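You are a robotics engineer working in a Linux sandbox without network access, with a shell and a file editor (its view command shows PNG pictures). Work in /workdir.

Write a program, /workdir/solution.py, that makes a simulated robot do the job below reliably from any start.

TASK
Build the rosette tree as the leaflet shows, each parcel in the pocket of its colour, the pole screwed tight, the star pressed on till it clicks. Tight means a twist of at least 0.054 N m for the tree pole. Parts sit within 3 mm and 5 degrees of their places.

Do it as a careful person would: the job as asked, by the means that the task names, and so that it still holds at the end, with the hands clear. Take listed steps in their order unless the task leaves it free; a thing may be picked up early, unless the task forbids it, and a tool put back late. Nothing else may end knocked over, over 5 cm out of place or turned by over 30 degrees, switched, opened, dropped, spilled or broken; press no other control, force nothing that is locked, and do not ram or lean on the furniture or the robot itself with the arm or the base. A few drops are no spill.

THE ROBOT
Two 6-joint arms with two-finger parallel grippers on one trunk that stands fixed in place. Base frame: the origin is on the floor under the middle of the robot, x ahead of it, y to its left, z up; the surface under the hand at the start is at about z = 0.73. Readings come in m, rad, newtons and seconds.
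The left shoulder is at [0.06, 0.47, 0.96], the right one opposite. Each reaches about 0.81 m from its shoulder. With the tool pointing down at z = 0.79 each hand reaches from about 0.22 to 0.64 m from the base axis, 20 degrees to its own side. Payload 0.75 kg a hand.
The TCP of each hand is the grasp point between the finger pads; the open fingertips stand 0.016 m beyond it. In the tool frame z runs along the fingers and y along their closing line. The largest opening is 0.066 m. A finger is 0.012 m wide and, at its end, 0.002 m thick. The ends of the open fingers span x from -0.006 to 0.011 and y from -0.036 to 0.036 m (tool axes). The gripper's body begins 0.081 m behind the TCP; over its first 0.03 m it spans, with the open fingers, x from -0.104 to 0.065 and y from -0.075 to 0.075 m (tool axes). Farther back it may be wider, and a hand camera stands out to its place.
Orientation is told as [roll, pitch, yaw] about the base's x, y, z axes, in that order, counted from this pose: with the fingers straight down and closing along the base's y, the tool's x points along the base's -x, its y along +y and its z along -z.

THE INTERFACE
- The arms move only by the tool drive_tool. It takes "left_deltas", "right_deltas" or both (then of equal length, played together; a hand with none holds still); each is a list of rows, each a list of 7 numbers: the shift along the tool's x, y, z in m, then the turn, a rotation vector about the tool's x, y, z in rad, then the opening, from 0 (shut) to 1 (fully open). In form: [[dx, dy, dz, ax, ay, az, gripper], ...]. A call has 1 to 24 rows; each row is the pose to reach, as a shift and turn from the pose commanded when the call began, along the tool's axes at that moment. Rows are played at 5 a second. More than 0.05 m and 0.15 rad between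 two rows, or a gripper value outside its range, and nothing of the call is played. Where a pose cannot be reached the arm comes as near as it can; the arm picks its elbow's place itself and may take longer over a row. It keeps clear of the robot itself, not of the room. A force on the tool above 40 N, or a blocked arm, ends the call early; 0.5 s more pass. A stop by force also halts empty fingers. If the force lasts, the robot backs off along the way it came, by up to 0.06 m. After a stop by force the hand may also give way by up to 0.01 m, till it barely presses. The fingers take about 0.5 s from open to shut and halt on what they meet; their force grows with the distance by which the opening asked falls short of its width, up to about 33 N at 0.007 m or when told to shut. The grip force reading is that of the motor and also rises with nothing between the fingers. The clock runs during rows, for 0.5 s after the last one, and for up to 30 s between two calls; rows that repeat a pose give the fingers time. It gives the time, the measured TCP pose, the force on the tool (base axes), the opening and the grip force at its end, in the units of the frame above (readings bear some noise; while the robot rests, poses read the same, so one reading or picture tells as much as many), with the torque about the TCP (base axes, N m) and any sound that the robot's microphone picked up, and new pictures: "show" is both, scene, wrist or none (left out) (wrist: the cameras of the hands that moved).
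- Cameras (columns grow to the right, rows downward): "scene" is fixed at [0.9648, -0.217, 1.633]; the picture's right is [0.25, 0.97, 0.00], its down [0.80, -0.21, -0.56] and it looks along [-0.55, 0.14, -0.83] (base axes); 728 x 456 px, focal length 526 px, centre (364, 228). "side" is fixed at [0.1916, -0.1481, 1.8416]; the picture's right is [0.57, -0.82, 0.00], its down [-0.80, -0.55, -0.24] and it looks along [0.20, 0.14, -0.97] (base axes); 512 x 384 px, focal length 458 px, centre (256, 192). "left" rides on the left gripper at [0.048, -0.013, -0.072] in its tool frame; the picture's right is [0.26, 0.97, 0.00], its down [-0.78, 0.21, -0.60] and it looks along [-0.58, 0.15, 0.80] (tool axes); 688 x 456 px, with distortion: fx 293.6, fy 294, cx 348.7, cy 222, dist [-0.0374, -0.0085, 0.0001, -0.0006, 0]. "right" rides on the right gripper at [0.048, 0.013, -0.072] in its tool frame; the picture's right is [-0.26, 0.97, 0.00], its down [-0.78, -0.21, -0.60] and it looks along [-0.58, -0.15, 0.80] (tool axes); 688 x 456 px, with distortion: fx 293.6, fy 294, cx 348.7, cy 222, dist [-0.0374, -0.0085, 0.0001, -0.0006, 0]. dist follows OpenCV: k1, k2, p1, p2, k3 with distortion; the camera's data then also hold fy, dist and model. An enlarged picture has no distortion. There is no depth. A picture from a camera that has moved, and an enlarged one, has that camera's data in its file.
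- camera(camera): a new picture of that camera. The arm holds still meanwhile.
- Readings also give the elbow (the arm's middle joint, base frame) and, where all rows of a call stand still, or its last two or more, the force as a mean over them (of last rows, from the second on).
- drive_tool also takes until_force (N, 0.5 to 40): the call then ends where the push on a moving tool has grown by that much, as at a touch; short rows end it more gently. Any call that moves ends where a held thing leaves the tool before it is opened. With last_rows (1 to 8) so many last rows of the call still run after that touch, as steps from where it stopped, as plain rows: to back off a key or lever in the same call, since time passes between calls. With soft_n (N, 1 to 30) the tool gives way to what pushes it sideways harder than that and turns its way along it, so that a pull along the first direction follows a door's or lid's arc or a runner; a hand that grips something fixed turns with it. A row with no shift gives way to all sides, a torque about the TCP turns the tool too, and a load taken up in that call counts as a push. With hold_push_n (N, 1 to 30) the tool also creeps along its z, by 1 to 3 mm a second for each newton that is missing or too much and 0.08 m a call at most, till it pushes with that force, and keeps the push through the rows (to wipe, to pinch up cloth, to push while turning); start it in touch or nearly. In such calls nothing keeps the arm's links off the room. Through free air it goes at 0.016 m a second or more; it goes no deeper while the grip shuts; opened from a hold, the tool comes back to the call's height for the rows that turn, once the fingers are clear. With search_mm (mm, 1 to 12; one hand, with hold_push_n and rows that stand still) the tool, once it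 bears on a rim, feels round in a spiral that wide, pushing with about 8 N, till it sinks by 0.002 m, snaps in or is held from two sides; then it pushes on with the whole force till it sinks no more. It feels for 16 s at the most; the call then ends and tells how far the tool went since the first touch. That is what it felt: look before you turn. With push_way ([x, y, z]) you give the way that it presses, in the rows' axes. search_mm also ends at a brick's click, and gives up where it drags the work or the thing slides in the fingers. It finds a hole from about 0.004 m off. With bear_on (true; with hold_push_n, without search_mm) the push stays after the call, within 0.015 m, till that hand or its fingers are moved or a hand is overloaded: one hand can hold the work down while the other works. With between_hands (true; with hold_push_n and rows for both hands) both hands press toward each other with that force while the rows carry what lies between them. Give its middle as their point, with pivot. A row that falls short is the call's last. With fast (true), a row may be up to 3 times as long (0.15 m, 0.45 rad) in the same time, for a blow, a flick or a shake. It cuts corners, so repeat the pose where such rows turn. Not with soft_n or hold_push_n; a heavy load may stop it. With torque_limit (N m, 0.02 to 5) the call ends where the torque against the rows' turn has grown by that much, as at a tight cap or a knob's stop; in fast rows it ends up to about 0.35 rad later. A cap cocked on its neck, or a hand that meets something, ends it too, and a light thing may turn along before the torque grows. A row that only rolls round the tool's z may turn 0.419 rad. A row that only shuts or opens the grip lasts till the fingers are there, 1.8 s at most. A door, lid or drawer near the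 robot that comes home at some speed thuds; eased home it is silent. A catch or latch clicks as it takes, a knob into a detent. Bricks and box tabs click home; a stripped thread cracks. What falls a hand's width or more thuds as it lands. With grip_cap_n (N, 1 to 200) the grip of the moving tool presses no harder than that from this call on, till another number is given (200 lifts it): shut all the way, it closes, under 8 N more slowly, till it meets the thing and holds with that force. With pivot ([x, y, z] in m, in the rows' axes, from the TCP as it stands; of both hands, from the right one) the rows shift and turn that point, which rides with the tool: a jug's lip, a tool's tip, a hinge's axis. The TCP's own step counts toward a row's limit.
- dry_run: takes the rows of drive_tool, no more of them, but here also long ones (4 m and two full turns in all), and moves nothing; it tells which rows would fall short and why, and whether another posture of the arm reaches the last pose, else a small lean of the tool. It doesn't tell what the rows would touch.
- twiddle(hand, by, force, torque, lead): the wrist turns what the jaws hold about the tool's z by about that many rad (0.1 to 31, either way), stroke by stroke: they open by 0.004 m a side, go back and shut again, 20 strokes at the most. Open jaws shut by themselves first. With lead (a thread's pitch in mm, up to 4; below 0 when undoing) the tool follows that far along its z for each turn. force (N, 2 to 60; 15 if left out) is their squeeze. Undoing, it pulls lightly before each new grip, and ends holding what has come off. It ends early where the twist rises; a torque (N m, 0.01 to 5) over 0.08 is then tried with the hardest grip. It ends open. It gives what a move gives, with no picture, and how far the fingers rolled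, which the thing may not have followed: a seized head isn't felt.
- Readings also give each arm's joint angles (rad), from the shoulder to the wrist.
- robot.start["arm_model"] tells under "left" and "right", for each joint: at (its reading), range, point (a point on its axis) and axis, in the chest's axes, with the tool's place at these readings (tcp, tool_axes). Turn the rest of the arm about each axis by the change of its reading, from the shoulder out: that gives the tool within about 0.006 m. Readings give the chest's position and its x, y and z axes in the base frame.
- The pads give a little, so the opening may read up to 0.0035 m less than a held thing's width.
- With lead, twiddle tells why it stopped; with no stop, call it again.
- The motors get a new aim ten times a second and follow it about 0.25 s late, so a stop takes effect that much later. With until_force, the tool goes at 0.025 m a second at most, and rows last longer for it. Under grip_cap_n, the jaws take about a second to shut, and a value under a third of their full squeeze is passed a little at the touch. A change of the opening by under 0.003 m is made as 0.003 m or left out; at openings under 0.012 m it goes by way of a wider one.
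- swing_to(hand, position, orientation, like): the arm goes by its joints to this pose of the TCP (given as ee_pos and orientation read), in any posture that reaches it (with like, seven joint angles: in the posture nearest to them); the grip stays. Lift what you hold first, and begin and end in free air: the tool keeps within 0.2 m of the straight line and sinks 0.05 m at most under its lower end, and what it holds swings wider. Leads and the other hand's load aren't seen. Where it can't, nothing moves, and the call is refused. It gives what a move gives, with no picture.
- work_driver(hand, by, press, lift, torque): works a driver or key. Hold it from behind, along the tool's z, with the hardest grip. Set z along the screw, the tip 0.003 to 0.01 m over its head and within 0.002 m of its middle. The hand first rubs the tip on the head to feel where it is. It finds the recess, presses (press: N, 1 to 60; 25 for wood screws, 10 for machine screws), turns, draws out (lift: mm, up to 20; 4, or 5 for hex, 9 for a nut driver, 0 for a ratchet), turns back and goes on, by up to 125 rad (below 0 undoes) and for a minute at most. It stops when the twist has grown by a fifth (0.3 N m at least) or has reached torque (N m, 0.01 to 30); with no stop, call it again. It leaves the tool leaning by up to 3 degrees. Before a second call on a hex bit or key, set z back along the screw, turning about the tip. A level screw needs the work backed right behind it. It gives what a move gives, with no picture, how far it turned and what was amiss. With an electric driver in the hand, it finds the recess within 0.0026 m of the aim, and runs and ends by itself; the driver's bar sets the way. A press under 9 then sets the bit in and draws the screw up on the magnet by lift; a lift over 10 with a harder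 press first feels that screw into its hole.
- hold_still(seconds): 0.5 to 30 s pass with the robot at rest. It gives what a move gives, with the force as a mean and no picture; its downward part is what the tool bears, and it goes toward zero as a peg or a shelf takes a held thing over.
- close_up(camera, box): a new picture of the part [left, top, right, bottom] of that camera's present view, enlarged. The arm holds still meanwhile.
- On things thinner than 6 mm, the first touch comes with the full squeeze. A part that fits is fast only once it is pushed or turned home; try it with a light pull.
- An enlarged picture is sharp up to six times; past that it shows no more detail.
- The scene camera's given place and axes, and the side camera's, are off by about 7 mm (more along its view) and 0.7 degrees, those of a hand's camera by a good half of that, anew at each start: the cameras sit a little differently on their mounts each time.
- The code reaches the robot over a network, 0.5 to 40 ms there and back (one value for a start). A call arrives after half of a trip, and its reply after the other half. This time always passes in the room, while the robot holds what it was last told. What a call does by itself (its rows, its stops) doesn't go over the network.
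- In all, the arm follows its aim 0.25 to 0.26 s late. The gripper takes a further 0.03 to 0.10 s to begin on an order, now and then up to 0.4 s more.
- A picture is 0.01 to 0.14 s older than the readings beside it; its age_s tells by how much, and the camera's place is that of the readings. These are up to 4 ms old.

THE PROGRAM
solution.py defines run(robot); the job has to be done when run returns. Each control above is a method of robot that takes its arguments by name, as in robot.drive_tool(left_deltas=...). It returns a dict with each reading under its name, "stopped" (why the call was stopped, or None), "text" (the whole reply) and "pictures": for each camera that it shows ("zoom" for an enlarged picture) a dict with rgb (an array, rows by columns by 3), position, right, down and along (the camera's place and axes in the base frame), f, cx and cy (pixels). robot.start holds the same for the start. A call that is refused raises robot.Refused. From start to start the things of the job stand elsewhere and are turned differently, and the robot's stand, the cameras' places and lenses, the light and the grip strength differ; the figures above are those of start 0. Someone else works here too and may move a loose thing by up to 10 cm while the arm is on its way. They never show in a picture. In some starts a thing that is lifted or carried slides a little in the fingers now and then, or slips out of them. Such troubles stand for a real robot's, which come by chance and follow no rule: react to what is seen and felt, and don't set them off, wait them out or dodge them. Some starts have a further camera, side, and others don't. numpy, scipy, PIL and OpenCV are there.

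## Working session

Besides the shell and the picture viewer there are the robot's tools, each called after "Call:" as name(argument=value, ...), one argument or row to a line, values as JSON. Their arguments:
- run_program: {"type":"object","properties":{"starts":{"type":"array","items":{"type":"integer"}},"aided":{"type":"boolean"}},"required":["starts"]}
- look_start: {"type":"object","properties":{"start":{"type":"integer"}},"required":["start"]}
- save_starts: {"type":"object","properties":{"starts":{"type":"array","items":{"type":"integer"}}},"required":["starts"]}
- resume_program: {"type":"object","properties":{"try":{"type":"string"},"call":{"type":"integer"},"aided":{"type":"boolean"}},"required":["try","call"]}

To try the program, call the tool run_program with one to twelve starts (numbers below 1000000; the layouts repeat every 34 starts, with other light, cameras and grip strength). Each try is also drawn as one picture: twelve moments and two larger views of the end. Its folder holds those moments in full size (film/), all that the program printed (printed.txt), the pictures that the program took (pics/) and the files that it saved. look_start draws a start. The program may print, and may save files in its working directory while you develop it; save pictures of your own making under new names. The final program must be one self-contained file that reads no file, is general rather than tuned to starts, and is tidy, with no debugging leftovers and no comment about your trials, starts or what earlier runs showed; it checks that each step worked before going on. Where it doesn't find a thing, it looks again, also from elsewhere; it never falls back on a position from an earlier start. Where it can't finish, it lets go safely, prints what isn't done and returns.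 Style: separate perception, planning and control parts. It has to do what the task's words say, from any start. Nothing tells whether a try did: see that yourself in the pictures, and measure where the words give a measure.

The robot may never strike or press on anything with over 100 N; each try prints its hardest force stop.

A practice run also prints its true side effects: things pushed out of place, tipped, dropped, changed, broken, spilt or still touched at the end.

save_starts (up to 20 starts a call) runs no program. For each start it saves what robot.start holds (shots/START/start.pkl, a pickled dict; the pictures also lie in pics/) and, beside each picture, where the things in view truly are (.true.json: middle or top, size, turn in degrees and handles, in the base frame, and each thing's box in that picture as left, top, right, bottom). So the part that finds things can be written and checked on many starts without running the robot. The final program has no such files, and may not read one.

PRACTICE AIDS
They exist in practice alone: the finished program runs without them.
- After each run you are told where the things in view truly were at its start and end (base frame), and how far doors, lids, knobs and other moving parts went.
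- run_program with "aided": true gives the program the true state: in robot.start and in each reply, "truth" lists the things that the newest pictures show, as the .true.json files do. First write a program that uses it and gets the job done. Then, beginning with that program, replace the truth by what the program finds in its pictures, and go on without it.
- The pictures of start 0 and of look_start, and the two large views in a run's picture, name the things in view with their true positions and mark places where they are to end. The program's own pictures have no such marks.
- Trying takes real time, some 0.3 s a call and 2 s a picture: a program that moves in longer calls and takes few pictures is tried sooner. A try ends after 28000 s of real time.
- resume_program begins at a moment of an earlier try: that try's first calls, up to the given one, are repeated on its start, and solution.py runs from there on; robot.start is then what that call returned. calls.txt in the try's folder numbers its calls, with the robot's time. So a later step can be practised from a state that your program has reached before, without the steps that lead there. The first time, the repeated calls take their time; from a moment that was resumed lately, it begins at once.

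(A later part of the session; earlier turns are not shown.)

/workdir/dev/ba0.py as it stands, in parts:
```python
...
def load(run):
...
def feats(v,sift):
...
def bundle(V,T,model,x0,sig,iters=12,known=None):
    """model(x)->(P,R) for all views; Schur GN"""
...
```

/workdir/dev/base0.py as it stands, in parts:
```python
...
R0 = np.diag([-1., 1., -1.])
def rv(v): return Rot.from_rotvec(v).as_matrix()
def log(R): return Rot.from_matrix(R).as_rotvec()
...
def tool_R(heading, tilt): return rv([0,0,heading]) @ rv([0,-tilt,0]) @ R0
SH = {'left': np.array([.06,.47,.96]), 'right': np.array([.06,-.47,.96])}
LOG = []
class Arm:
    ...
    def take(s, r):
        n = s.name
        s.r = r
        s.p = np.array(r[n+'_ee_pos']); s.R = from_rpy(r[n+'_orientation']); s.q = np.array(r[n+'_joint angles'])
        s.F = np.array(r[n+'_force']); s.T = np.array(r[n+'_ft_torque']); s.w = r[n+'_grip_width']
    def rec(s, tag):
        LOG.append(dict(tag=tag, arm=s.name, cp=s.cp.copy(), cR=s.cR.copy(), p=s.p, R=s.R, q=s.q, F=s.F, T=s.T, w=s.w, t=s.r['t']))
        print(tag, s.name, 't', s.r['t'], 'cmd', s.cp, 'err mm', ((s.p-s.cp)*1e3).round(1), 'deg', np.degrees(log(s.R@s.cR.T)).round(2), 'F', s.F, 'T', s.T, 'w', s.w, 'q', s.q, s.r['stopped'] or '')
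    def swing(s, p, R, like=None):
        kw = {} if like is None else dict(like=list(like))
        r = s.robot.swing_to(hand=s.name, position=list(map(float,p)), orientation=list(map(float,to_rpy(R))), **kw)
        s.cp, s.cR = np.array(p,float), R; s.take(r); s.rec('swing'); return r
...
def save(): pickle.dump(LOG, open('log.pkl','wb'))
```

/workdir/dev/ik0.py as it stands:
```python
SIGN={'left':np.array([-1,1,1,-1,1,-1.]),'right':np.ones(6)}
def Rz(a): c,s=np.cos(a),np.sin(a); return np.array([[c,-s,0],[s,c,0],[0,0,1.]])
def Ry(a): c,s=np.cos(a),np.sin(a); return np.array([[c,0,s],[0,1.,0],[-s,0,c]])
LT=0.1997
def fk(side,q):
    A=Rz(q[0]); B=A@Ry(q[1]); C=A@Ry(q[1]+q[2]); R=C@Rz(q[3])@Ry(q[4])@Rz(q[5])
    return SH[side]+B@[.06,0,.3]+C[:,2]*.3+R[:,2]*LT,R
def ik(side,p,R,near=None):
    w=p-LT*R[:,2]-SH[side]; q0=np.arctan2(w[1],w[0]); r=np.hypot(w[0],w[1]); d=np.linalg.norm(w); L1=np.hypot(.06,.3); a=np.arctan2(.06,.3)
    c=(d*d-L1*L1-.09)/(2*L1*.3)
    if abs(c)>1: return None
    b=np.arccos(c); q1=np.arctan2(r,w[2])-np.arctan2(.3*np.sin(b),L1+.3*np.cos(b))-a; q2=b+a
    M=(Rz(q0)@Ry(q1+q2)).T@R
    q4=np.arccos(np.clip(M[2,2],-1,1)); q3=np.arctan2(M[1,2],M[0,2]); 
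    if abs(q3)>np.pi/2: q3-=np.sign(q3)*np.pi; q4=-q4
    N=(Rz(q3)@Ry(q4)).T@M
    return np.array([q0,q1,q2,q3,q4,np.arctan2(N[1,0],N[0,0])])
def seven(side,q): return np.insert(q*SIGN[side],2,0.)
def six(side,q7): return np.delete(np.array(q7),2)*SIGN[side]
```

```bash
cd /workdir; cat > tmp/a4.py <<'E'
import sys; sys.path.insert(0,'dev')
exec(open('dev/base0.py').read()); exec(open('dev/ik0.py').read())
import PIL.Image, PIL.ImageDraw
def grav(q):
    u=q[1]+np.arctan2(.06,.3); f=q[1]+q[2]
    C=Ry(f); tz=(C@Rz(q[3])@Ry(q[4]))[:,2]
    return np.sin(u),np.sin(f),tz[0]
W=np.full((6*200,1500,3),255,np.uint8)
for col,run in enumerate(['004_start5','004_start0','004_start8']):
  L=pickle.load(open(f'runs/{run}/log.pkl','rb'))
  for side in('left','right'):
    rows=[];prev=None
    for i,r in enumerate(L):
        if r['tag']=='pic' and r['cam']==side:
            r=L[i-1]; qc=ik(side,r['cp'],r['cR']); q=ik(side,r['p'],r['R'])
            if prev is not None and q is not None and abs(q[4])>0.25: rows.append(np.r_[q-qc,qc-prev,grav(q),q-six(side,r['q'])])
            prev=qc
    rows=np.array(rows); print(run,side,len(rows),'q-qr',rows[:,15:].mean(0)*1e3,rows[:,15:].std(0)*1e3)
    for j in range(6):
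        s=''
        for sg in(1,-1):
            m=rows[:,6+j]*sg>0.07
            A=np.c_[np.ones(m.sum()),rows[m,12:15]] if j==1 else np.c_[np.ones(m.sum()),rows[m,13:15]] if j==2 else np.ones((m.sum(),1))
            c=np.linalg.lstsq(A,rows[m,j],rcond=None)[0]
            s+=f' dir{sg:+d} {(c*1e3).round(1)} sd {1e3*np.std(rows[m,j]-A@c):.1f}'
        print('  j',j,s)
E
python3 tmp/a4.py
```

```text
004_start5 left 43 q-qr [ 0.0633 -1.5567  2.0839  0.4742 -1.0562 -1.0688] [0.8011 1.1737 1.7338 1.5564 1.5084 1.7081]
  j 0  dir+1 [-3.5] sd 2.7 dir-1 [3.3] sd 1.9
  j 1  dir+1 [ 2.5 13.  -8.4  4.1] sd 2.8 dir-1 [ 6.9 30.2 20.8  7.1] sd 2.1
  j 2  dir+1 [-10.3  11.2   1.7] sd 3.0 dir-1 [ 8.3  5.8 -2.7] sd 5.2
  j 3  dir+1 [-3.8] sd 6.4 dir-1 [6.] sd 5.7
  j 4  dir+1 [-4.4] sd 3.9 dir-1 [4.6] sd 3.1
  j 5  dir+1 [-5.3] sd 6.4 dir-1 [2.4] sd 6.3
004_start5 right 40 q-qr [ 0.1419 -1.3396  1.7874  0.0938 -0.6957  0.625 ] [0.8019 0.8723 1.2514 2.1935 1.2381 1.9417]
  j 0  dir+1 [-3.1] sd 1.3 dir-1 [2.] sd 1.4
  j 1  dir+1 [ 7.1  5.6 -7.  -4.6] sd 1.4 dir-1 [13.  26.4 14.   2. ] sd 2.1
  j 2  dir+1 [-5.8  3.6  3.7] sd 2.0 dir-1 [-1.5 17.7  1.2] sd 3.1
  j 3  dir+1 [-1.7] sd 5.2 dir-1 [4.2] sd 4.6
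  j 4  dir+1 [-4.] sd 3.0 dir-1 [4.] sd 3.2
  j 5  dir+1 [-3.1] sd 3.8 dir-1 [1.3] sd 6.0
004_start0 left 43 q-qr [ 0.066  -1.5849  2.3795  0.0431 -1.4475 -0.7209] [0.7832 0.992  1.349  2.1432 1.5112 1.9643]
  j 0  dir+1 [-2.7] sd 2.7 dir-1 [1.3] sd 2.1
  j 1  dir+1 [-1.6  6.9 -0.7  1.5] sd 4.0 dir-1 [-2.4 30.9 30.2  7. ] sd 1.6
  j 2  dir+1 [-2.2  1.4  0.7] sd 2.7 dir-1 [-16.2  36.5   2.3] sd 7.2
  j 3  dir+1 [-4.6] sd 4.3 dir-1 [3.7] sd 7.7
  j 4  dir+1 [-5.7] sd 4.1 dir-1 [3.1] sd 4.4
  j 5  dir+1 [-3.2] sd 6.9 dir-1 [0.4] sd 5.7
004_start0 right 40 q-qr [-0.0283 -1.3156  1.7569 -0.401  -0.9859  0.7892] [0.8651 0.8274 0.856  1.7677 1.0221 1.9742]
  j 0  dir+1 [-3.5] sd 1.7 dir-1 [3.] sd 2.7
  j 1  dir+1 [-6.9  4.9  7.8  1.1] sd 1.9 dir-1 [ 6.8 28.  23.3  0.2] sd 1.6
  j 2  dir+1 [-3.8  0.1  7.5] sd 3.1 dir-1 [ 4.1 10.5  2. ] sd 3.9
  j 3  dir+1 [-2.8] sd 4.6 dir-1 [4.5] sd 5.8
  j 4  dir+1 [-5.7] sd 3.7 dir-1 [5.1] sd 4.3
  j 5  dir+1 [-5.8] sd 5.6 dir-1 [4.3] sd 4.5
004_start8 left 43 q-qr [ 0.0951 -1.5521  2.5102  0.3398 -1.1093 -0.7755] [0.6231 1.0138 1.5957 1.9373 1.2943 2.2846]
  j 0  dir+1 [-3.5] sd 2.4 dir-1 [1.5] sd 1.3
  j 1  dir+1 [-16.5   4.7  16.4   3.7] sd 2.3 dir-1 [10.6 28.1 15.7  3.8] sd 1.8
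  j 2  dir+1 [-2.9  5.9 -0.7] sd 2.4 dir-1 [ 4.1 13.1 -2.4] sd 4.6
  j 3  dir+1 [-4.2] sd 4.1 dir-1 [5.3] sd 6.0
  j 4  dir+1 [-5.3] sd 3.9 dir-1 [3.1] sd 4.1
  j 5  dir+1 [-5.9] sd 7.1 dir-1 [1.6] sd 3.5
004_start8 right 40 q-qr [-0.1216 -1.5055  2.1565 -0.3119 -1.083   0.9963] [0.6785 0.9701 1.0381 1.8136 1.2021 2.3561]
  j 0  dir+1 [-2.2] sd 2.3 dir-1 [2.1] sd 4.2
  j 1  dir+1 [-2.7  7.8  0.6  4.8] sd 1.6 dir-1 [ 4.3 25.1 19.1 10.1] sd 3.0
  j 2  dir+1 [-3.2  4.7 -2. ] sd 4.4 dir-1 [ 4.4 11.1 -5.5] sd 3.0
  j 3  dir+1 [-3.7] sd 5.7 dir-1 [3.8] sd 4.4
  j 4  dir+1 [-4.3] sd 2.5 dir-1 [5.5] sd 5.2
  j 5  dir+1 [-3.6] sd 3.5 dir-1 [3.1] sd 6.7
```

```bash
cd /workdir; cat > tmp/mk_tracks.py <<'E'
import sys; sys.path.insert(0,'dev')
from ba0 import *
import ba0
cv2.setNumThreads(1)
def tracks(V):
    sift=cv2.SIFT_create(900,contrastThreshold=0.02,enable_precise_upscale=True)
    for v in V: feats(v,sift)
    par={}; mem={}
    def find(a):
        while par.setdefault(a,a)!=a: a=par[a]
        return a
    for i in range(len(V)):
        for j in range(i):
            if np.linalg.norm(V[i]['pc']-V[j]['pc'])>0.35: continue
            S=V[i]['d']@V[j]['d'].T; D=np.sqrt(np.maximum(2-2*S,0))
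            b=D.argmin(1); s=np.partition(D,1,axis=1)
            ok=(s[:,0]<0.75*s[:,1])&(D.argmin(0)[b]==np.arange(len(b)))
            a=np.flatnonzero(ok); b=b[ok]
            if len(a)<20: continue
            E,m=cv2.findEssentialMat(V[i]['xy'][a],V[j]['xy'][b],np.eye(3),cv2.USAC_FAST,0.99,0.8/294,200)
            if m is None: continue
            m=m.ravel()>0
            if m.sum()<15: continue
            for x,y in zip(a[m],b[m]):
                u,w=find((i,x)),find((j,y))
                if u==w: continue
                mu,mw=mem.get(u,{u[0]}),mem.get(w,{w[0]})
                if mu&mw: continue
                par[u]=w; mem[w]=mu|mw
    T={}
    for a in list(par): T.setdefault(find(a),[]).append(a)
    return [t for t in T.values() if len(t)>=4]
for run in sys.argv[1:]:
    V=load('runs/'+run); t0=time.time(); T=tracks(V); print(run,len(T),time.time()-t0)
    for v in V: del v['im'],v['d']
    pickle.dump((V,T),open(f'tmp/tr_{run}.pkl','wb'))
E
(OMP_NUM_THREADS=1 python3 tmp/mk_tracks.py 004_start5 004_start8 &  OMP_NUM_THREADS=1 python3 tmp/mk_tracks.py 004_start0; wait)
python3 -c "
import pickle,numpy as np
for i in (0,5,8):
  st=pickle.load(open(f'shots/{i}/start.pkl','rb'))
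  for s in('left','right'):
    m=st['arm_model'][s]; P=np.array(m['point']); 
    print(np.linalg.norm(P[3]-P[1]),np.arctan2(np.hypot(*(P[3]-P[1])[:2]),(P[3]-P[1])[2])-m['at'][1],np.linalg.norm(P[5]-P[3]),np.linalg.norm(P[5]-m['tcp']), np.array(m['tool_axes'])@(m['tcp']-P[5]))
"
```

```text
004_start0 2241 25.46853995323181
004_start5 2340 25.10768222808838
004_start8 2506 26.429579973220825
0.30583111352509573 0.1960542666192045 0.2999689650613876 0.19971447118323699 [ 6.5180000e-05 -3.4000000e-07  1.9970842e-01]
0.3058385685292161 0.19587156468334715 0.2999545798950234 0.199710014771418 [8.3960000e-05 6.0350000e-05 1.9971984e-01]
0.30585455693842456 0.19606402219202557 0.29993025856021927 0.19971206773753056 [8.2670000e-05 2.1900000e-06 1.9970369e-01]
0.30582938053758013 0.19609428556112374 0.30000808322443584 0.19971702481260828 [ 6.4530000e-05 -3.9620000e-05  1.9971309e-01]
0.30583057401116714 0.19578259063012055 0.3000574278367393 0.19971286888931322 [4.1850000e-05 2.7000000e-06 1.9970543e-01]
0.3058686155851888 0.195891771681576 0.29994987914650006 0.1997200290406548 [6.5510000e-05 5.9910000e-05 1.9972003e-01]
```

```bash
cd /workdir; cat > tmp/a5.py <<'E'
import sys; sys.path.insert(0,'dev')
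from ba0 import *
exec(open('dev/base0.py').read()); exec(open('dev/ik0.py').read())
def rot(ax,a):
    c,s=np.cos(a),np.sin(a); R=np.zeros((len(a),3,3)); i,j={'z':(0,1),'y':(2,0),'x':(1,2)}[ax]; k=3-i-j
    R[:,k,k]=1; R[:,i,i]=R[:,j,j]=c; R[:,i,j]=-s; R[:,j,i]=s; return R
def fkv(S,q,g):
    # g: geometric errors (6 links x 6)
    n=len(q); R=np.tile(np.eye(3),(n,1,1)); p=S.copy(); offs=[[0,0,0],[0,0,0],[.05955,0,.3],[0,0,.2],[0,0,.1],[0,0,.07]]
    for j,ax in enumerate('zyyzyz'):
        p=p+R@(np.array(offs[j])+g[j,:3]); R=R@rv(g[j,3:])@rot(ax,q[:,j])
    return p+R[:,:,2]*0.12971,R
def gravt(q):
    _,R=fkv(np.zeros((len(q),3)),q,np.zeros((6,6)))
    A=rot('z',q[:,0]); C=A@rot('y',q[:,1]+q[:,2]); D=C@rot('z',q[:,3])
    up=(A@rot('y',q[:,1]))@np.array([.05955,0,.3]); fo=C[:,:,2]*.3; g=np.array([0,0,-9.81])
    tool=R[:,:,2]*0.08*0.7-R[:,:,0]*0.01*0.7
    tw=np.cross(tool,g); te=tw+np.cross(fo*(0.7+0.3),g); ts=te+np.cross(up*(0.7+.6+.6),g)
    y=A[:,:,1]
    return np.c_[0*q[:,0],(ts*y).sum(1),(te*y).sum(1),(tw*C[:,:,2]).sum(1),(tw*D[:,:,1]).sum(1),(tw*R[:,:,2]).sum(1)]
GROUPS=dict(off=(6,.05),cam=(6,np.r_[[.004]*3,[.007]*3]),base=(6,np.r_[[.005]*3,[.01]*3]),comp=(6,np.array([.001,.003,.005,.02,.02,.02])),gain=(6,.02),quad=(6,.01),dirn=(6,.005),gsign=(6,.005),geo=(30,np.tile(np.r_[[.002]*3,[.005]*3],5)))
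def fit(run,use,show=True):
    V,T=pickle.load(open(f'tmp/tr_{run}.pkl','rb'))
    L=pickle.load(open(f'runs/{run}/log.pkl','rb'))
    side=np.array([v['cam']=='right' for v in V]).astype(int)
    Q=np.array([six(v['cam'],v['q']) for v in V]); S=np.array([SH[v['cam']] for v in V])
    dirn=np.sign(np.diff(Q,axis=0,prepend=Q[:1])); G=gravt(Q)
    P0=np.array([v['pc'] for v in V]); R0=np.array([v['Rc'] for v in V])
    p0,r0=fkv(S,Q,np.zeros((6,6))); cp=np.einsum('nji,nj->ni',r0,P0-p0); cR=r0.transpose(0,2,1)@R0
    sig=np.concatenate([np.broadcast_to(GROUPS[u][1],GROUPS[u][0]) for u in use]); n=len(sig)
    def split(x):
        d={k:np.zeros(v[0]) for k,v in GROUPS.items()}; i=0
        for u in use: d[u]=x[i:i+GROUPS[u][0]]; i+=GROUPS[u][0]
        return d
    def model(x):
        P=np.zeros_like(P0); R=np.zeros_like(R0)
        for s in(0,1):
            d=split(x[s*n:(s+1)*n]); m=side==s; q=Q[m]; qq=q-q.mean(0)
            q=q+d['off']+d['comp']*G[m]+d['gain']*qq+d['quad']*qq**2+d['dirn']*dirn[m]+d['gsign']*np.tanh(G[m]/0.02)
            p,r=fkv(S[m],q,np.r_[d['base'],d['geo']].reshape(6,6))
            P[m]=p+np.einsum('nij,nj->ni',r,cp[m]+d['cam'][:3]); R[m]=r@rv(d['cam'][3:])@cR[m]
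        return P,R
    x,X,e,vi,ti,C=bundle(V,T,model,np.zeros(2*n),np.r_[sig,sig],iters=10)
    if show:
        sd=np.sqrt(np.diag(C))
        for s in(0,1):
            d=split(x[s*n:(s+1)*n]); ds=split(sd[s*n:(s+1)*n])
            for u in use: print('  ','LR'[s],u,(d[u]*1e3).round(1),'+-',(ds[u]*1e3).round(1))
    return V,T,model(x),X,e,vi,ti
if __name__=='__main__':
  for use in (['off','cam'],['off','cam','base'],['off','cam','base','comp'],['off','cam','base','comp','dirn'],['off','cam','base','comp','gsign'],['off','cam','base','comp','gain'],['off','cam','base','comp','geo'],list(GROUPS)):
    print(use); fit('004_start5',use,show=len(use)>6)
E
time python3 tmp/a5.py
```

```text
['off', 'cam']
obs 30911 median px 0.416 inl 0.845
['off', 'cam', 'base']
obs 30911 median px 0.413 inl 0.846
['off', 'cam', 'base', 'comp']
obs 30911 median px 0.403 inl 0.847
['off', 'cam', 'base', 'comp', 'dirn']
obs 30911 median px 0.395 inl 0.847
['off', 'cam', 'base', 'comp', 'gsign']
obs 30911 median px 0.401 inl 0.847
['off', 'cam', 'base', 'comp', 'gain']
obs 30911 median px 0.395 inl 0.847
['off', 'cam', 'base', 'comp', 'geo']
obs 30911 median px 0.389 inl 0.847
['off', 'cam', 'base', 'comp', 'gain', 'quad', 'dirn', 'gsign', 'geo']
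obs 30911 median px 0.366 inl 0.847
   L off [-10.5   3.7  -1.6  15.9 -37.5 -32.8] +- [11.7  9.5 10.4  7.   7.   8.2]
   L cam [ 5.6  2.1  1.9  4.6 -2.5 13.3] +- [0.2 0.4 1.8 0.1 0.2 6.6]
   L base [-5.4  5.6  1.6 -0.8  0.7 -0.4] +- [3.2 3.  3.7 4.7 4.8 9.8]
   L comp [ 0.  -0.3  0.7  6.5 -0.1  0.4] +- [ 1.   0.2  0.2  0.5  0.3 19.9]
   L gain [ 2.5  3.4  0.8  3.4 -0.8  1.1] +- [0.3 0.8 0.3 0.1 0.2 0.1]
   L quad [ 1.5 -1.9  1.2 -0.2 -0.9  0.3] +- [0.2 0.2 0.1 0.1 0.1 0. ]
   L dirn [ 0.1  0.1  0.   0.  -0.1 -0. ] +- [0. 0. 0. 0. 0. 0.]
   L gsign [ 0.   0.  -0.   0.2 -0.3  0.2] +- [5.  5.  5.  0.1 0.  0.9]
   L geo [-2.4 -0.1  0.3  1.   0.  -0.1  0.3 -0.1  1.5  0.6 -0.  -0.1  0.5 -0.1  0.9  1.  -0.7  0.2 -0.7  0.3  0.9  0.8 -0.4  0.2 -1.   0.3  0.5  0.9  0.  -0.3] +- [0.4 1.6 1.9 0.1 5.  5.  1.9 1.6 0.9 0.1 5.  0.1 0.9 1.6 1.5 0.3 4.5 5.  0.1 1.4 1.5 0.2 5.  5.  0.4 1.4 1.8 0.2 4.9 5. ]
   R off [  2.3   8.3  -4.6 -22.8  39.4  42.8] +- [11.7  9.5 10.4  7.   7.   8.3]
   R cam [ 0.7  0.6  2.5  7.9 -4.7  0.5] +- [0.2 0.3 1.8 0.1 0.2 6.7]
   R base [ 1.7 -0.   0.5  1.  -4.1  0.1] +- [2.9 2.9 3.5 4.7 4.8 9.8]
   R comp [ 0.   0.   0.1 -2.9 -2.4 -0.4] +- [ 1.   0.3  0.4  0.4  0.3 19.9]
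   R gain [-0.2  0.9  0.4 -0.4  1.1 -0.2] +- [0.3 1.6 0.4 0.1 0.1 0.1]
   R quad [-0.1  0.2  0.1  0.  -0.2 -0.1] +- [0.2 0.5 0.1 0.1 0.1 0. ]
   R dirn [-0.  -0.2 -0.1  0.2 -0.2  0.1] +- [0. 0. 0. 0. 0. 0.]
   R gsign [ 0.   0.1 -0.   0.5  0.3 -0.7] +- [5.  5.  5.  0.1 0.  0.8]
   R geo [ 0.5  0.   0.1 -1.5  0.1  0.   0.4  0.   1.8  0.2 -0.  -1.5 -0.3  0.   1.2 -1.9  0.3 -0.2  0.1  0.1  1.2  1.4  0.4 -0.2  0.   0.1  0.6 -1.3  0.4  0.4] +- [0.3 1.6 1.9 0.1 5.  5.  1.9 1.6 0.9 0.1 5.  0.2 0.9 1.6 1.5 0.2 4.5 5.  0.1 1.4 1.5 0.1 5.  5.  0.4 1.4 1.8 0.1 4.9 5. ]
real	0m22.572s
user	0m34.548s
sys	0m2.575s
```

```bash
cd /workdir; cat > tmp/a6.py <<'E'
import sys; sys.path.insert(0,'tmp')
from a5 import *
for run in ['004_start5','004_start0','004_start8']:
    V,T,(P1,R1),X,e,vi,ti=fit(run,['off','cam','comp'])
    pickle.dump((P1,R1,X),open(f'tmp/cal_{run}.pkl','wb'))
    # per view resection against fixed points
    xy=np.array([V[i]['xy'][a] for t in T for i,a in t]); out=[]
    for i in range(len(V)):
        m=(vi==i)&(e<3)
        if m.sum()<80: continue
        f=lambda x:(lambda c:((c[:,:2]/c[:,2:]-xy[m])*294).ravel())((X[ti[m]]-P1[i]-x[:3])@(rv(x[3:])@R1[i]))
        s=least_squares(f,np.zeros(6),loss='cauchy',f_scale=0.4,x_scale=1e-3)
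        out.append(np.r_[s.x*1e3,np.median(np.linalg.norm(s.fun.reshape(-1,2),axis=1))])
    out=np.array(out); print(len(out),'rms',np.sqrt((out**2).mean(0)).round(2),'max',np.abs(out).max(0).round(2))
    z=X[:,2]; m=(X[:,0]<0.6)&(X[:,0]>0.25)&(np.abs(X[:,1])<0.5); print(np.histogram(z[m],np.arange(.72,.775,.002)))
E
time python3 tmp/a6.py
```

```text
obs 30911 median px 0.404 inl 0.846
   L off [-21.3   2.4   1.4  15.4 -39.1 -31.8] +- [0.1 0.2 0.2 0.  0.1 6.4]
   L cam [ 4.6  2.2  1.2  5.  -1.1 12.6] +- [0.1 0.3 0.  0.1 0.1 6.4]
   L comp [  0.    0.2  -0.6  -0.5  -0.4 -22. ] +- [ 1.   0.   0.   0.2  0.1 16. ]
   R off [ -7.3   8.3  -4.6 -23.1  39.5  34. ] +- [0.1 0.2 0.2 0.  0.  6.6]
   R cam [ 0.2  0.7  2.9  7.5 -5.9 10. ] +- [0.1 0.3 0.  0.1 0.1 6.6]
   R comp [  0.   -0.1   0.2  -2.9  -1.4 -35.6] +- [ 1.   0.   0.   0.2  0.2 16.5]
88 rms [0.24 0.22 0.32 0.56 0.82 0.57 0.32] max [0.98 0.73 0.99 2.81 2.87 1.74 0.49]
(array([ 4,  1,  1,  3,  5,  4,  5, 16, 13, 35, 51, 46, 40, 30, 27, 24, 24, 21, 45, 65, 51, 19,  9, 10,  6,  8,  5]), array([0.72 , 0.722, 0.724, 0.726, 0.728, 0.73 , 0.732, 0.734, 0.736, 0.738, 0.74 , 0.742, 0.744, 0.746, 0.748, 0.75 , 0.752, 0.754, 0.756, 0.758, 0.76 , 0.762, 0.764, 0.766, 0.768, 0.77 , 0.772,
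       0.774]))
obs 33110 median px 0.401 inl 0.838
   L off [  0.1   5.1   4.    6.1 -18.8  46.7] +- [0.1 0.2 0.2 0.  0.1 6.5]
   L cam [-0.7  1.6 -0.  -1.1 -1.4  6.9] +- [0.1 0.3 0.1 0.1 0.1 6.5]
   L comp [ 0.  -0.1 -0.2 -1.7 -0.9 59.9] +- [ 1.   0.   0.   0.2  0.2 16.6]
   R off [ 35.2   9.6  -5.8 -85.2 -24.8  32.9] +- [0.1 0.2 0.2 0.  0.  6.6]
   R cam [ -2.3   0.9  -0.1  -0.4  -3.7 -21.8] +- [0.1 0.3 0.1 0.1 0.1 6.6]
   R comp [ 0.   0.3 -0.8  2.5  1.9 -2.6] +- [ 1.   0.   0.   0.2  0.2 15. ]
87 rms [0.3  0.37 0.33 0.62 0.76 0.87 0.34] max [1.1  1.28 1.04 3.06 2.21 4.67 0.64]
(array([ 6,  2,  3,  1,  3,  5,  5, 15, 21, 49, 61, 39, 34, 24, 28, 17, 18, 20, 28, 63, 51, 25,  5,  3,  4,  4,  1]), array([0.72 , 0.722, 0.724, 0.726, 0.728, 0.73 , 0.732, 0.734, 0.736, 0.738, 0.74 , 0.742, 0.744, 0.746, 0.748, 0.75 , 0.752, 0.754, 0.756, 0.758, 0.76 , 0.762, 0.764, 0.766, 0.768, 0.77 , 0.772,
       0.774]))
obs 36597 median px 0.394 inl 0.844
   L off [ -8.9   4.3   3.1  30.   -6.  -40. ] +- [0.1 0.2 0.2 0.  0.1 6.5]
   L cam [ 3.9  1.2 -5.1  4.3 -6.3 14.4] +- [0.1 0.3 0.  0.1 0.1 6.5]
   L comp [  0.    0.1  -0.3  -1.   -0.9 -22.2] +- [ 1.   0.   0.   0.1  0.1 16.3]
   R off [ 26.1   5.4  -2.2 -64.7 -12.6 -58.6] +- [0.1 0.2 0.1 0.  0.  6.4]
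   R cam [ -1.3  -0.9   1.4   2.    5.4 -24.6] +- [0.1 0.3 0.  0.1 0.1 6.4]
   R comp [ 0.   0.2 -0.2  1.3  0.  12.7] +- [ 1.   0.   0.   0.1  0.1 15. ]
88 rms [0.27 0.38 0.32 0.67 0.74 0.66 0.33] max [1.1  1.38 0.94 2.11 1.8  2.19 0.52]
(array([ 2,  1,  6,  4,  4,  5,  8, 18, 20, 45, 60, 59, 48, 58, 67, 45, 20, 23, 26, 50, 53, 23,  9,  8,  2,  3,  5]), array([0.72 , 0.722, 0.724, 0.726, 0.728, 0.73 , 0.732, 0.734, 0.736, 0.738, 0.74 , 0.742, 0.744, 0.746, 0.748, 0.75 , 0.752, 0.754, 0.756, 0.758, 0.76 , 0.762, 0.764, 0.766, 0.768, 0.77 , 0.772,
       0.774]))
real	0m7.051s
user	0m10.792s
sys	0m0.557s
```

```bash
cd /workdir; sed -i 's/\.06,0,\.3/.05955,0,.3/; s/np.hypot(.06,.3)/np.hypot(.05955,.3)/; s/np.arctan2(.06,.3)/np.arctan2(.05955,.3)/; s/LT=0.1997/LT=0.19971/' dev/ik0.py
sed -i "s/^        print(tag, s.name/        if VERB: print(tag, s.name/; s/^LOG = \[\]/LOG = []; VERB=False/" dev/base0.py
cat > dev/e3.py <<'E'
def run(robot):
    A={n:Arm(robot,n) for n in('left','right')}
    for n,a in A.items():
        s=1 if n=='left' else -1
        p=np.array([0.25,0.5*s,1.1]); R=tool_R(0,0.3); a.qc=ik(n,p,R); a.swing(p,R,seven(n,a.qc))
    a=A['right']
    p=np.array([0.43,-0.04,1.03]); R=tool_R(0.85,0.8); q=ik('right',p,R); a.swing(p,R,seven('right',q))
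    for k in range(10): a.take(robot.hold_still(seconds=0.5)); a.rec('still')
    st=np.array([1,2,1.5,2,2,2])*1e-3
    for d,n in((1,20),(-1,40),(1,30)):
        for k in range(n):
            q=q+d*st; a.rows([(*fk('right',q),1.)],'ramp')
        for k in range(6): a.rows([(*fk('right',q),1.)],'same')
        for k in range(4): a.take(robot.hold_still(seconds=1)); a.rec('still')
    save()
E
cat dev/base0.py dev/ik0.py dev/e3.py > solution.py
cat > dev/plot.py <<'E'
import cv2,numpy as np
COL=[(200,0,0),(0,0,220),(0,150,0),(0,140,200),(150,0,150),(100,100,100)]
def plot(series,w=750,h=240,title=''):
    im=np.full((h,w,3),255,np.uint8)
    series=[(np.arange(len(s)),np.array(s,float)) if not isinstance(s,tuple) else (np.array(s[0],float),np.array(s[1],float)) for s in series]
    x0=min(s[0].min() for s in series);x1=max(s[0].max() for s in series);y0=min(np.nanmin(s[1]) for s in series);y1=max(np.nanmax(s[1]) for s in series)+1e-12
    X=lambda x:(50+(x-x0)/(x1-x0+1e-12)*(w-60)); Y=lambda y:(h-15-(y-y0)/(y1-y0)*(h-30))
    for v in np.linspace(y0,y1,5): cv2.line(im,(50,int(Y(v))),(w,int(Y(v))),(225,)*3); cv2.putText(im,'%.4g'%v,(0,int(Y(v))+4),0,0.38,(0,0,0))
    for v in np.linspace(x0,x1,6): cv2.putText(im,'%.4g'%v,(int(X(v))-15,h-2),0,0.38,(0,0,0))
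    for k,(x,y) in enumerate(series):
        ok=np.isfinite(y); P=np.c_[X(x[ok]),Y(y[ok])].astype(np.int32); cv2.polylines(im,[P],False,COL[k%6],1,cv2.LINE_AA)
        for p in P: cv2.circle(im,tuple(p.tolist()),1,COL[k%6],-1)
    cv2.putText(im,title,(60,12),0,0.45,(0,0,0)); return im
def grid(ims,cols,path='/workdir/tmp/a.png',size=None):
    if size: ims=[cv2.resize(i,size,interpolation=cv2.INTER_AREA) for i in ims]
    h=max(i.shape[0] for i in ims); w=max(i.shape[1] for i in ims)
    ims=[cv2.copyMakeBorder(i,0,h-i.shape[0],0,w-i.shape[1],cv2.BORDER_CONSTANT) for i in ims]
    while len(ims)%cols: ims.append(ims[0]*0)
    cv2.imwrite(path,np.vstack([np.hstack(ims[k:k+cols]) for k in range(0,len(ims),cols)]))
E
```

```text
(no output)
```

Call:
run_program(
  starts=[5],
)

```text
start 5: the program ran to its end; ended at 114 s after 133 calls; force stops 0; side effects: none; picture: runs/005_start5/film.png
truly, at the start (base frame, m): red toy parcel middle [0.36, -0.136, 0.751], turned 157.0 degrees; blue toy parcel middle [0.276, 0.049, 0.751], turned -32.0 degrees; red toy parcel middle [0.569, -0.052, 0.751], turned -116.0 degrees; blue toy parcel middle [0.545, -0.234, 0.751], turned 135.0 degrees; tree trunk middle [0.567, 0.004, 0.764], turned -104.0 degrees; giant green rosette middle [0.532, 0.202, 0.751], turned -90.0 degrees; red spacer bead middle [0.443, 0.367, 0.735], turned 123.0 degrees; huge cream rosette middle [0.571, -0.416, 0.749], turned -99.0 degrees; red spacer bead middle [0.367, 0.095, 0.744], turned 81.0 degrees; large green rosette middle [0.442, -0.217, 0.75], turned -90.0 degrees; red spacer bead middle [0.251, 0.173, 0.744], turned -5.0 degrees; medium cream rosette middle [0.442, 0.09, 0.75], turned -90.0 degrees;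 red spacer bead middle [0.256, -0.035, 0.744], turned -129.0 degrees; small green rosette middle [0.395, -0.4, 0.75], turned 68.0 degrees; red spacer bead middle [0.302, -0.008, 0.744], turned -50.0 degrees; little cream rosette middle [0.328, 0.219, 0.749], turned 49.0 degrees
truly, at the end (base frame, m): red toy parcel middle [0.36, -0.136, 0.751], turned 157.0 degrees; blue toy parcel middle [0.276, 0.049, 0.751], turned -32.0 degrees; red toy parcel middle [0.569, -0.052, 0.751], turned -116.0 degrees; blue toy parcel middle [0.545, -0.234, 0.751], turned 135.0 degrees; tree trunk middle [0.567, 0.004, 0.764], turned -104.0 degrees; giant green rosette middle [0.532, 0.202, 0.751], turned -90.0 degrees; red spacer bead middle [0.443, 0.367, 0.735], turned 123.0 degrees; huge cream rosette middle [0.571, -0.416, 0.749], turned -99.0 degrees; red spacer bead middle [0.367, 0.095, 0.744], turned 81.0 degrees; large green rosette middle [0.442, -0.217, 0.75], turned -90.0 degrees; red spacer bead middle [0.251, 0.173, 0.744], turned -5.0 degrees; medium cream rosette middle [0.442, 0.09, 0.75], turned -90.0 degrees; red spacer bead middle [0.256, -0.035, 0.744], turned -129.0 degrees; small green rosette middle [0.395, -0.4, 0.75], turned 68.0 degrees; red spacer bead middle [0.302, -0.008, 0.744], turned -50.0 degrees; little cream rosette middle [0.328, 0.219, 0.749], turned 49.0 degrees
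```

```bash
cd /workdir; cat > tmp/a7.py <<'E'
import sys,glob; sys.path.insert(0,'dev')
exec(open('dev/base0.py').read()); exec(open('dev/ik0.py').read())
from plot import *
L=[r for r in pickle.load(open(sorted(glob.glob('runs/*/log.pkl'))[-1],'rb'))[2:]]
q=np.array([ik('right',r['p'],r['R']) for r in L]); qc=np.array([ik('right',r['cp'],r['cR']) for r in L]); qr=np.array([six('right',r['q']) for r in L])
grid([plot([(qc[:,j]-qc[0,j])*1e3,(q[:,j]-qc[0,j])*1e3,(qr[:,j]-qc[0,j])*1e3,(q[:,j]-qc[:,j])*1e3],title=f'joint {j}',h=300) for j in range(6)],2)
E
python3 tmp/a7.py
```

```text
(no output)
```

View /workdir/tmp/a.png

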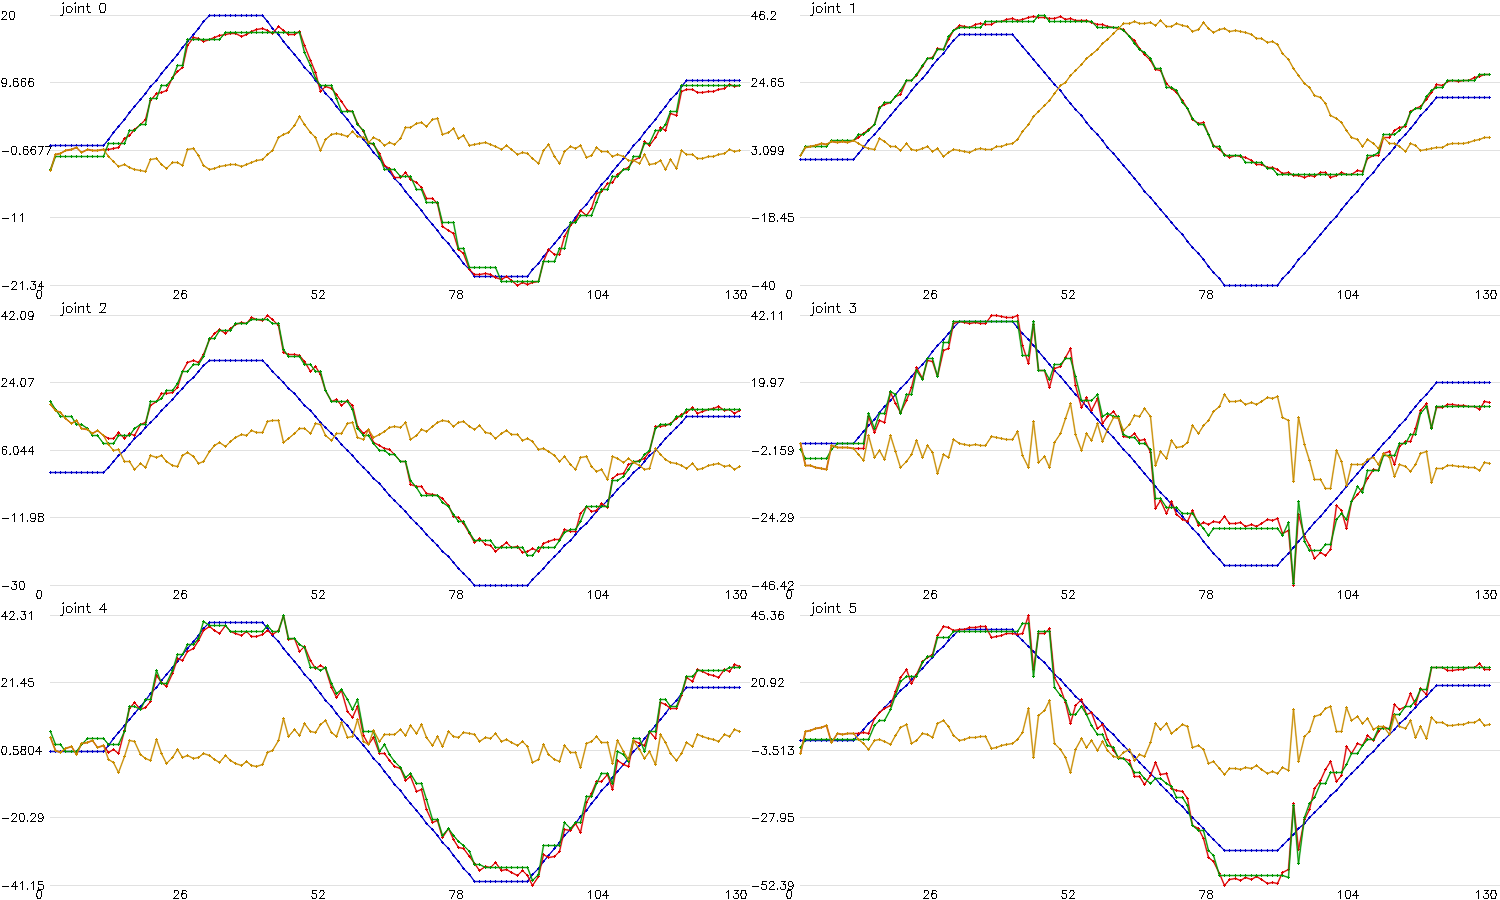

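```bash
cd /workdir; cat > tmp/a4.py <<'E'
import sys; sys.path.insert(0,'dev')
exec(open('dev/base0.py').read()); exec(open('dev/ik0.py').read())
def grav(q):
    u=q[1]+np.arctan2(.06,.3); f=q[1]+q[2]
    C=Ry(f); tz=(C@Rz(q[3])@Ry(q[4]))[:,2]
    return np.sin(u),np.sin(f),tz[0]
rows=[];pe=[]
for col,run in enumerate(['004_start5','004_start0','004_start8']):
  L=pickle.load(open(f'runs/{run}/log.pkl','rb'))
  for side in('left','right'):
    prev=None
    for i,r in enumerate(L):
        if r['tag']=='pic' and r['cam']==side:
            r=L[i-1]; qc=ik(side,r['cp'],r['cR']); q=ik(side,r['p'],r['R']); qr=six(side,r['q'])
            p,R=fk(side,qr); pe.append(np.r_[p-r['p'],log(R@r['R'].T)])
            if prev is not None and q is not None and abs(q[4])>0.25: rows.append(np.r_[qr-qc,qc-prev,grav(q),q-qr])
            prev=qc
rows=np.array(rows); pe=np.array(pe)*1e3; print(pe.mean(0),pe.std(0)); print(rows[:,15:].mean(0)*1e3,rows[:,15:].std(0)*1e3)
for j in range(6):
    for sg in(1,-1):
        m=rows[:,6+j]*sg>0.07
        A=np.c_[np.ones(m.sum()),rows[m,12:15]] if j==1 else np.c_[np.ones(m.sum()),rows[m,13:15]] if j==2 else np.c_[np.ones(m.sum()),rows[m,14]]
        c=np.linalg.lstsq(A,rows[m,j],rcond=None)[0]
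        print(f' j{j} dir{sg:+d} {(c*1e3).round(1)} sd {1e3*np.std(rows[m,j]-A@c):.1f}')
E
python3 tmp/a4.py
```

```text
[-0.0874 -0.0183 -0.0084 -0.0062  0.5473 -0.0552] [0.2972 0.2627 0.3427 1.2861 1.0725 1.2953]
[ 0.0379 -0.0498  0.3039  0.0291 -0.7221 -0.0247] [0.7684 0.9268 1.3083 1.8527 1.3144 2.0934]
 j0 dir+1 [-3.1 -0.6] sd 2.3
 j0 dir-1 [ 2.5 -1.2] sd 2.6
 j1 dir+1 [-3.3  8.   1.1  3.5] sd 2.8
 j1 dir-1 [ 5.6 28.8 21.5  4.9] sd 2.8
 j2 dir+1 [-4.5  4.2  1.7] sd 3.2
 j2 dir-1 [ 0.2 16.  -1.9] sd 5.0
 j3 dir+1 [-4.6  3.4] sd 5.4
 j3 dir-1 [4.4 2.7] sd 5.6
 j4 dir+1 [-4.5  3.8] sd 3.7
 j4 dir-1 [2.8 6. ] sd 4.1
 j5 dir+1 [-4.2 -2.5] sd 5.5
 j5 dir-1 [ 3.2 -3.4] sd 5.4
```

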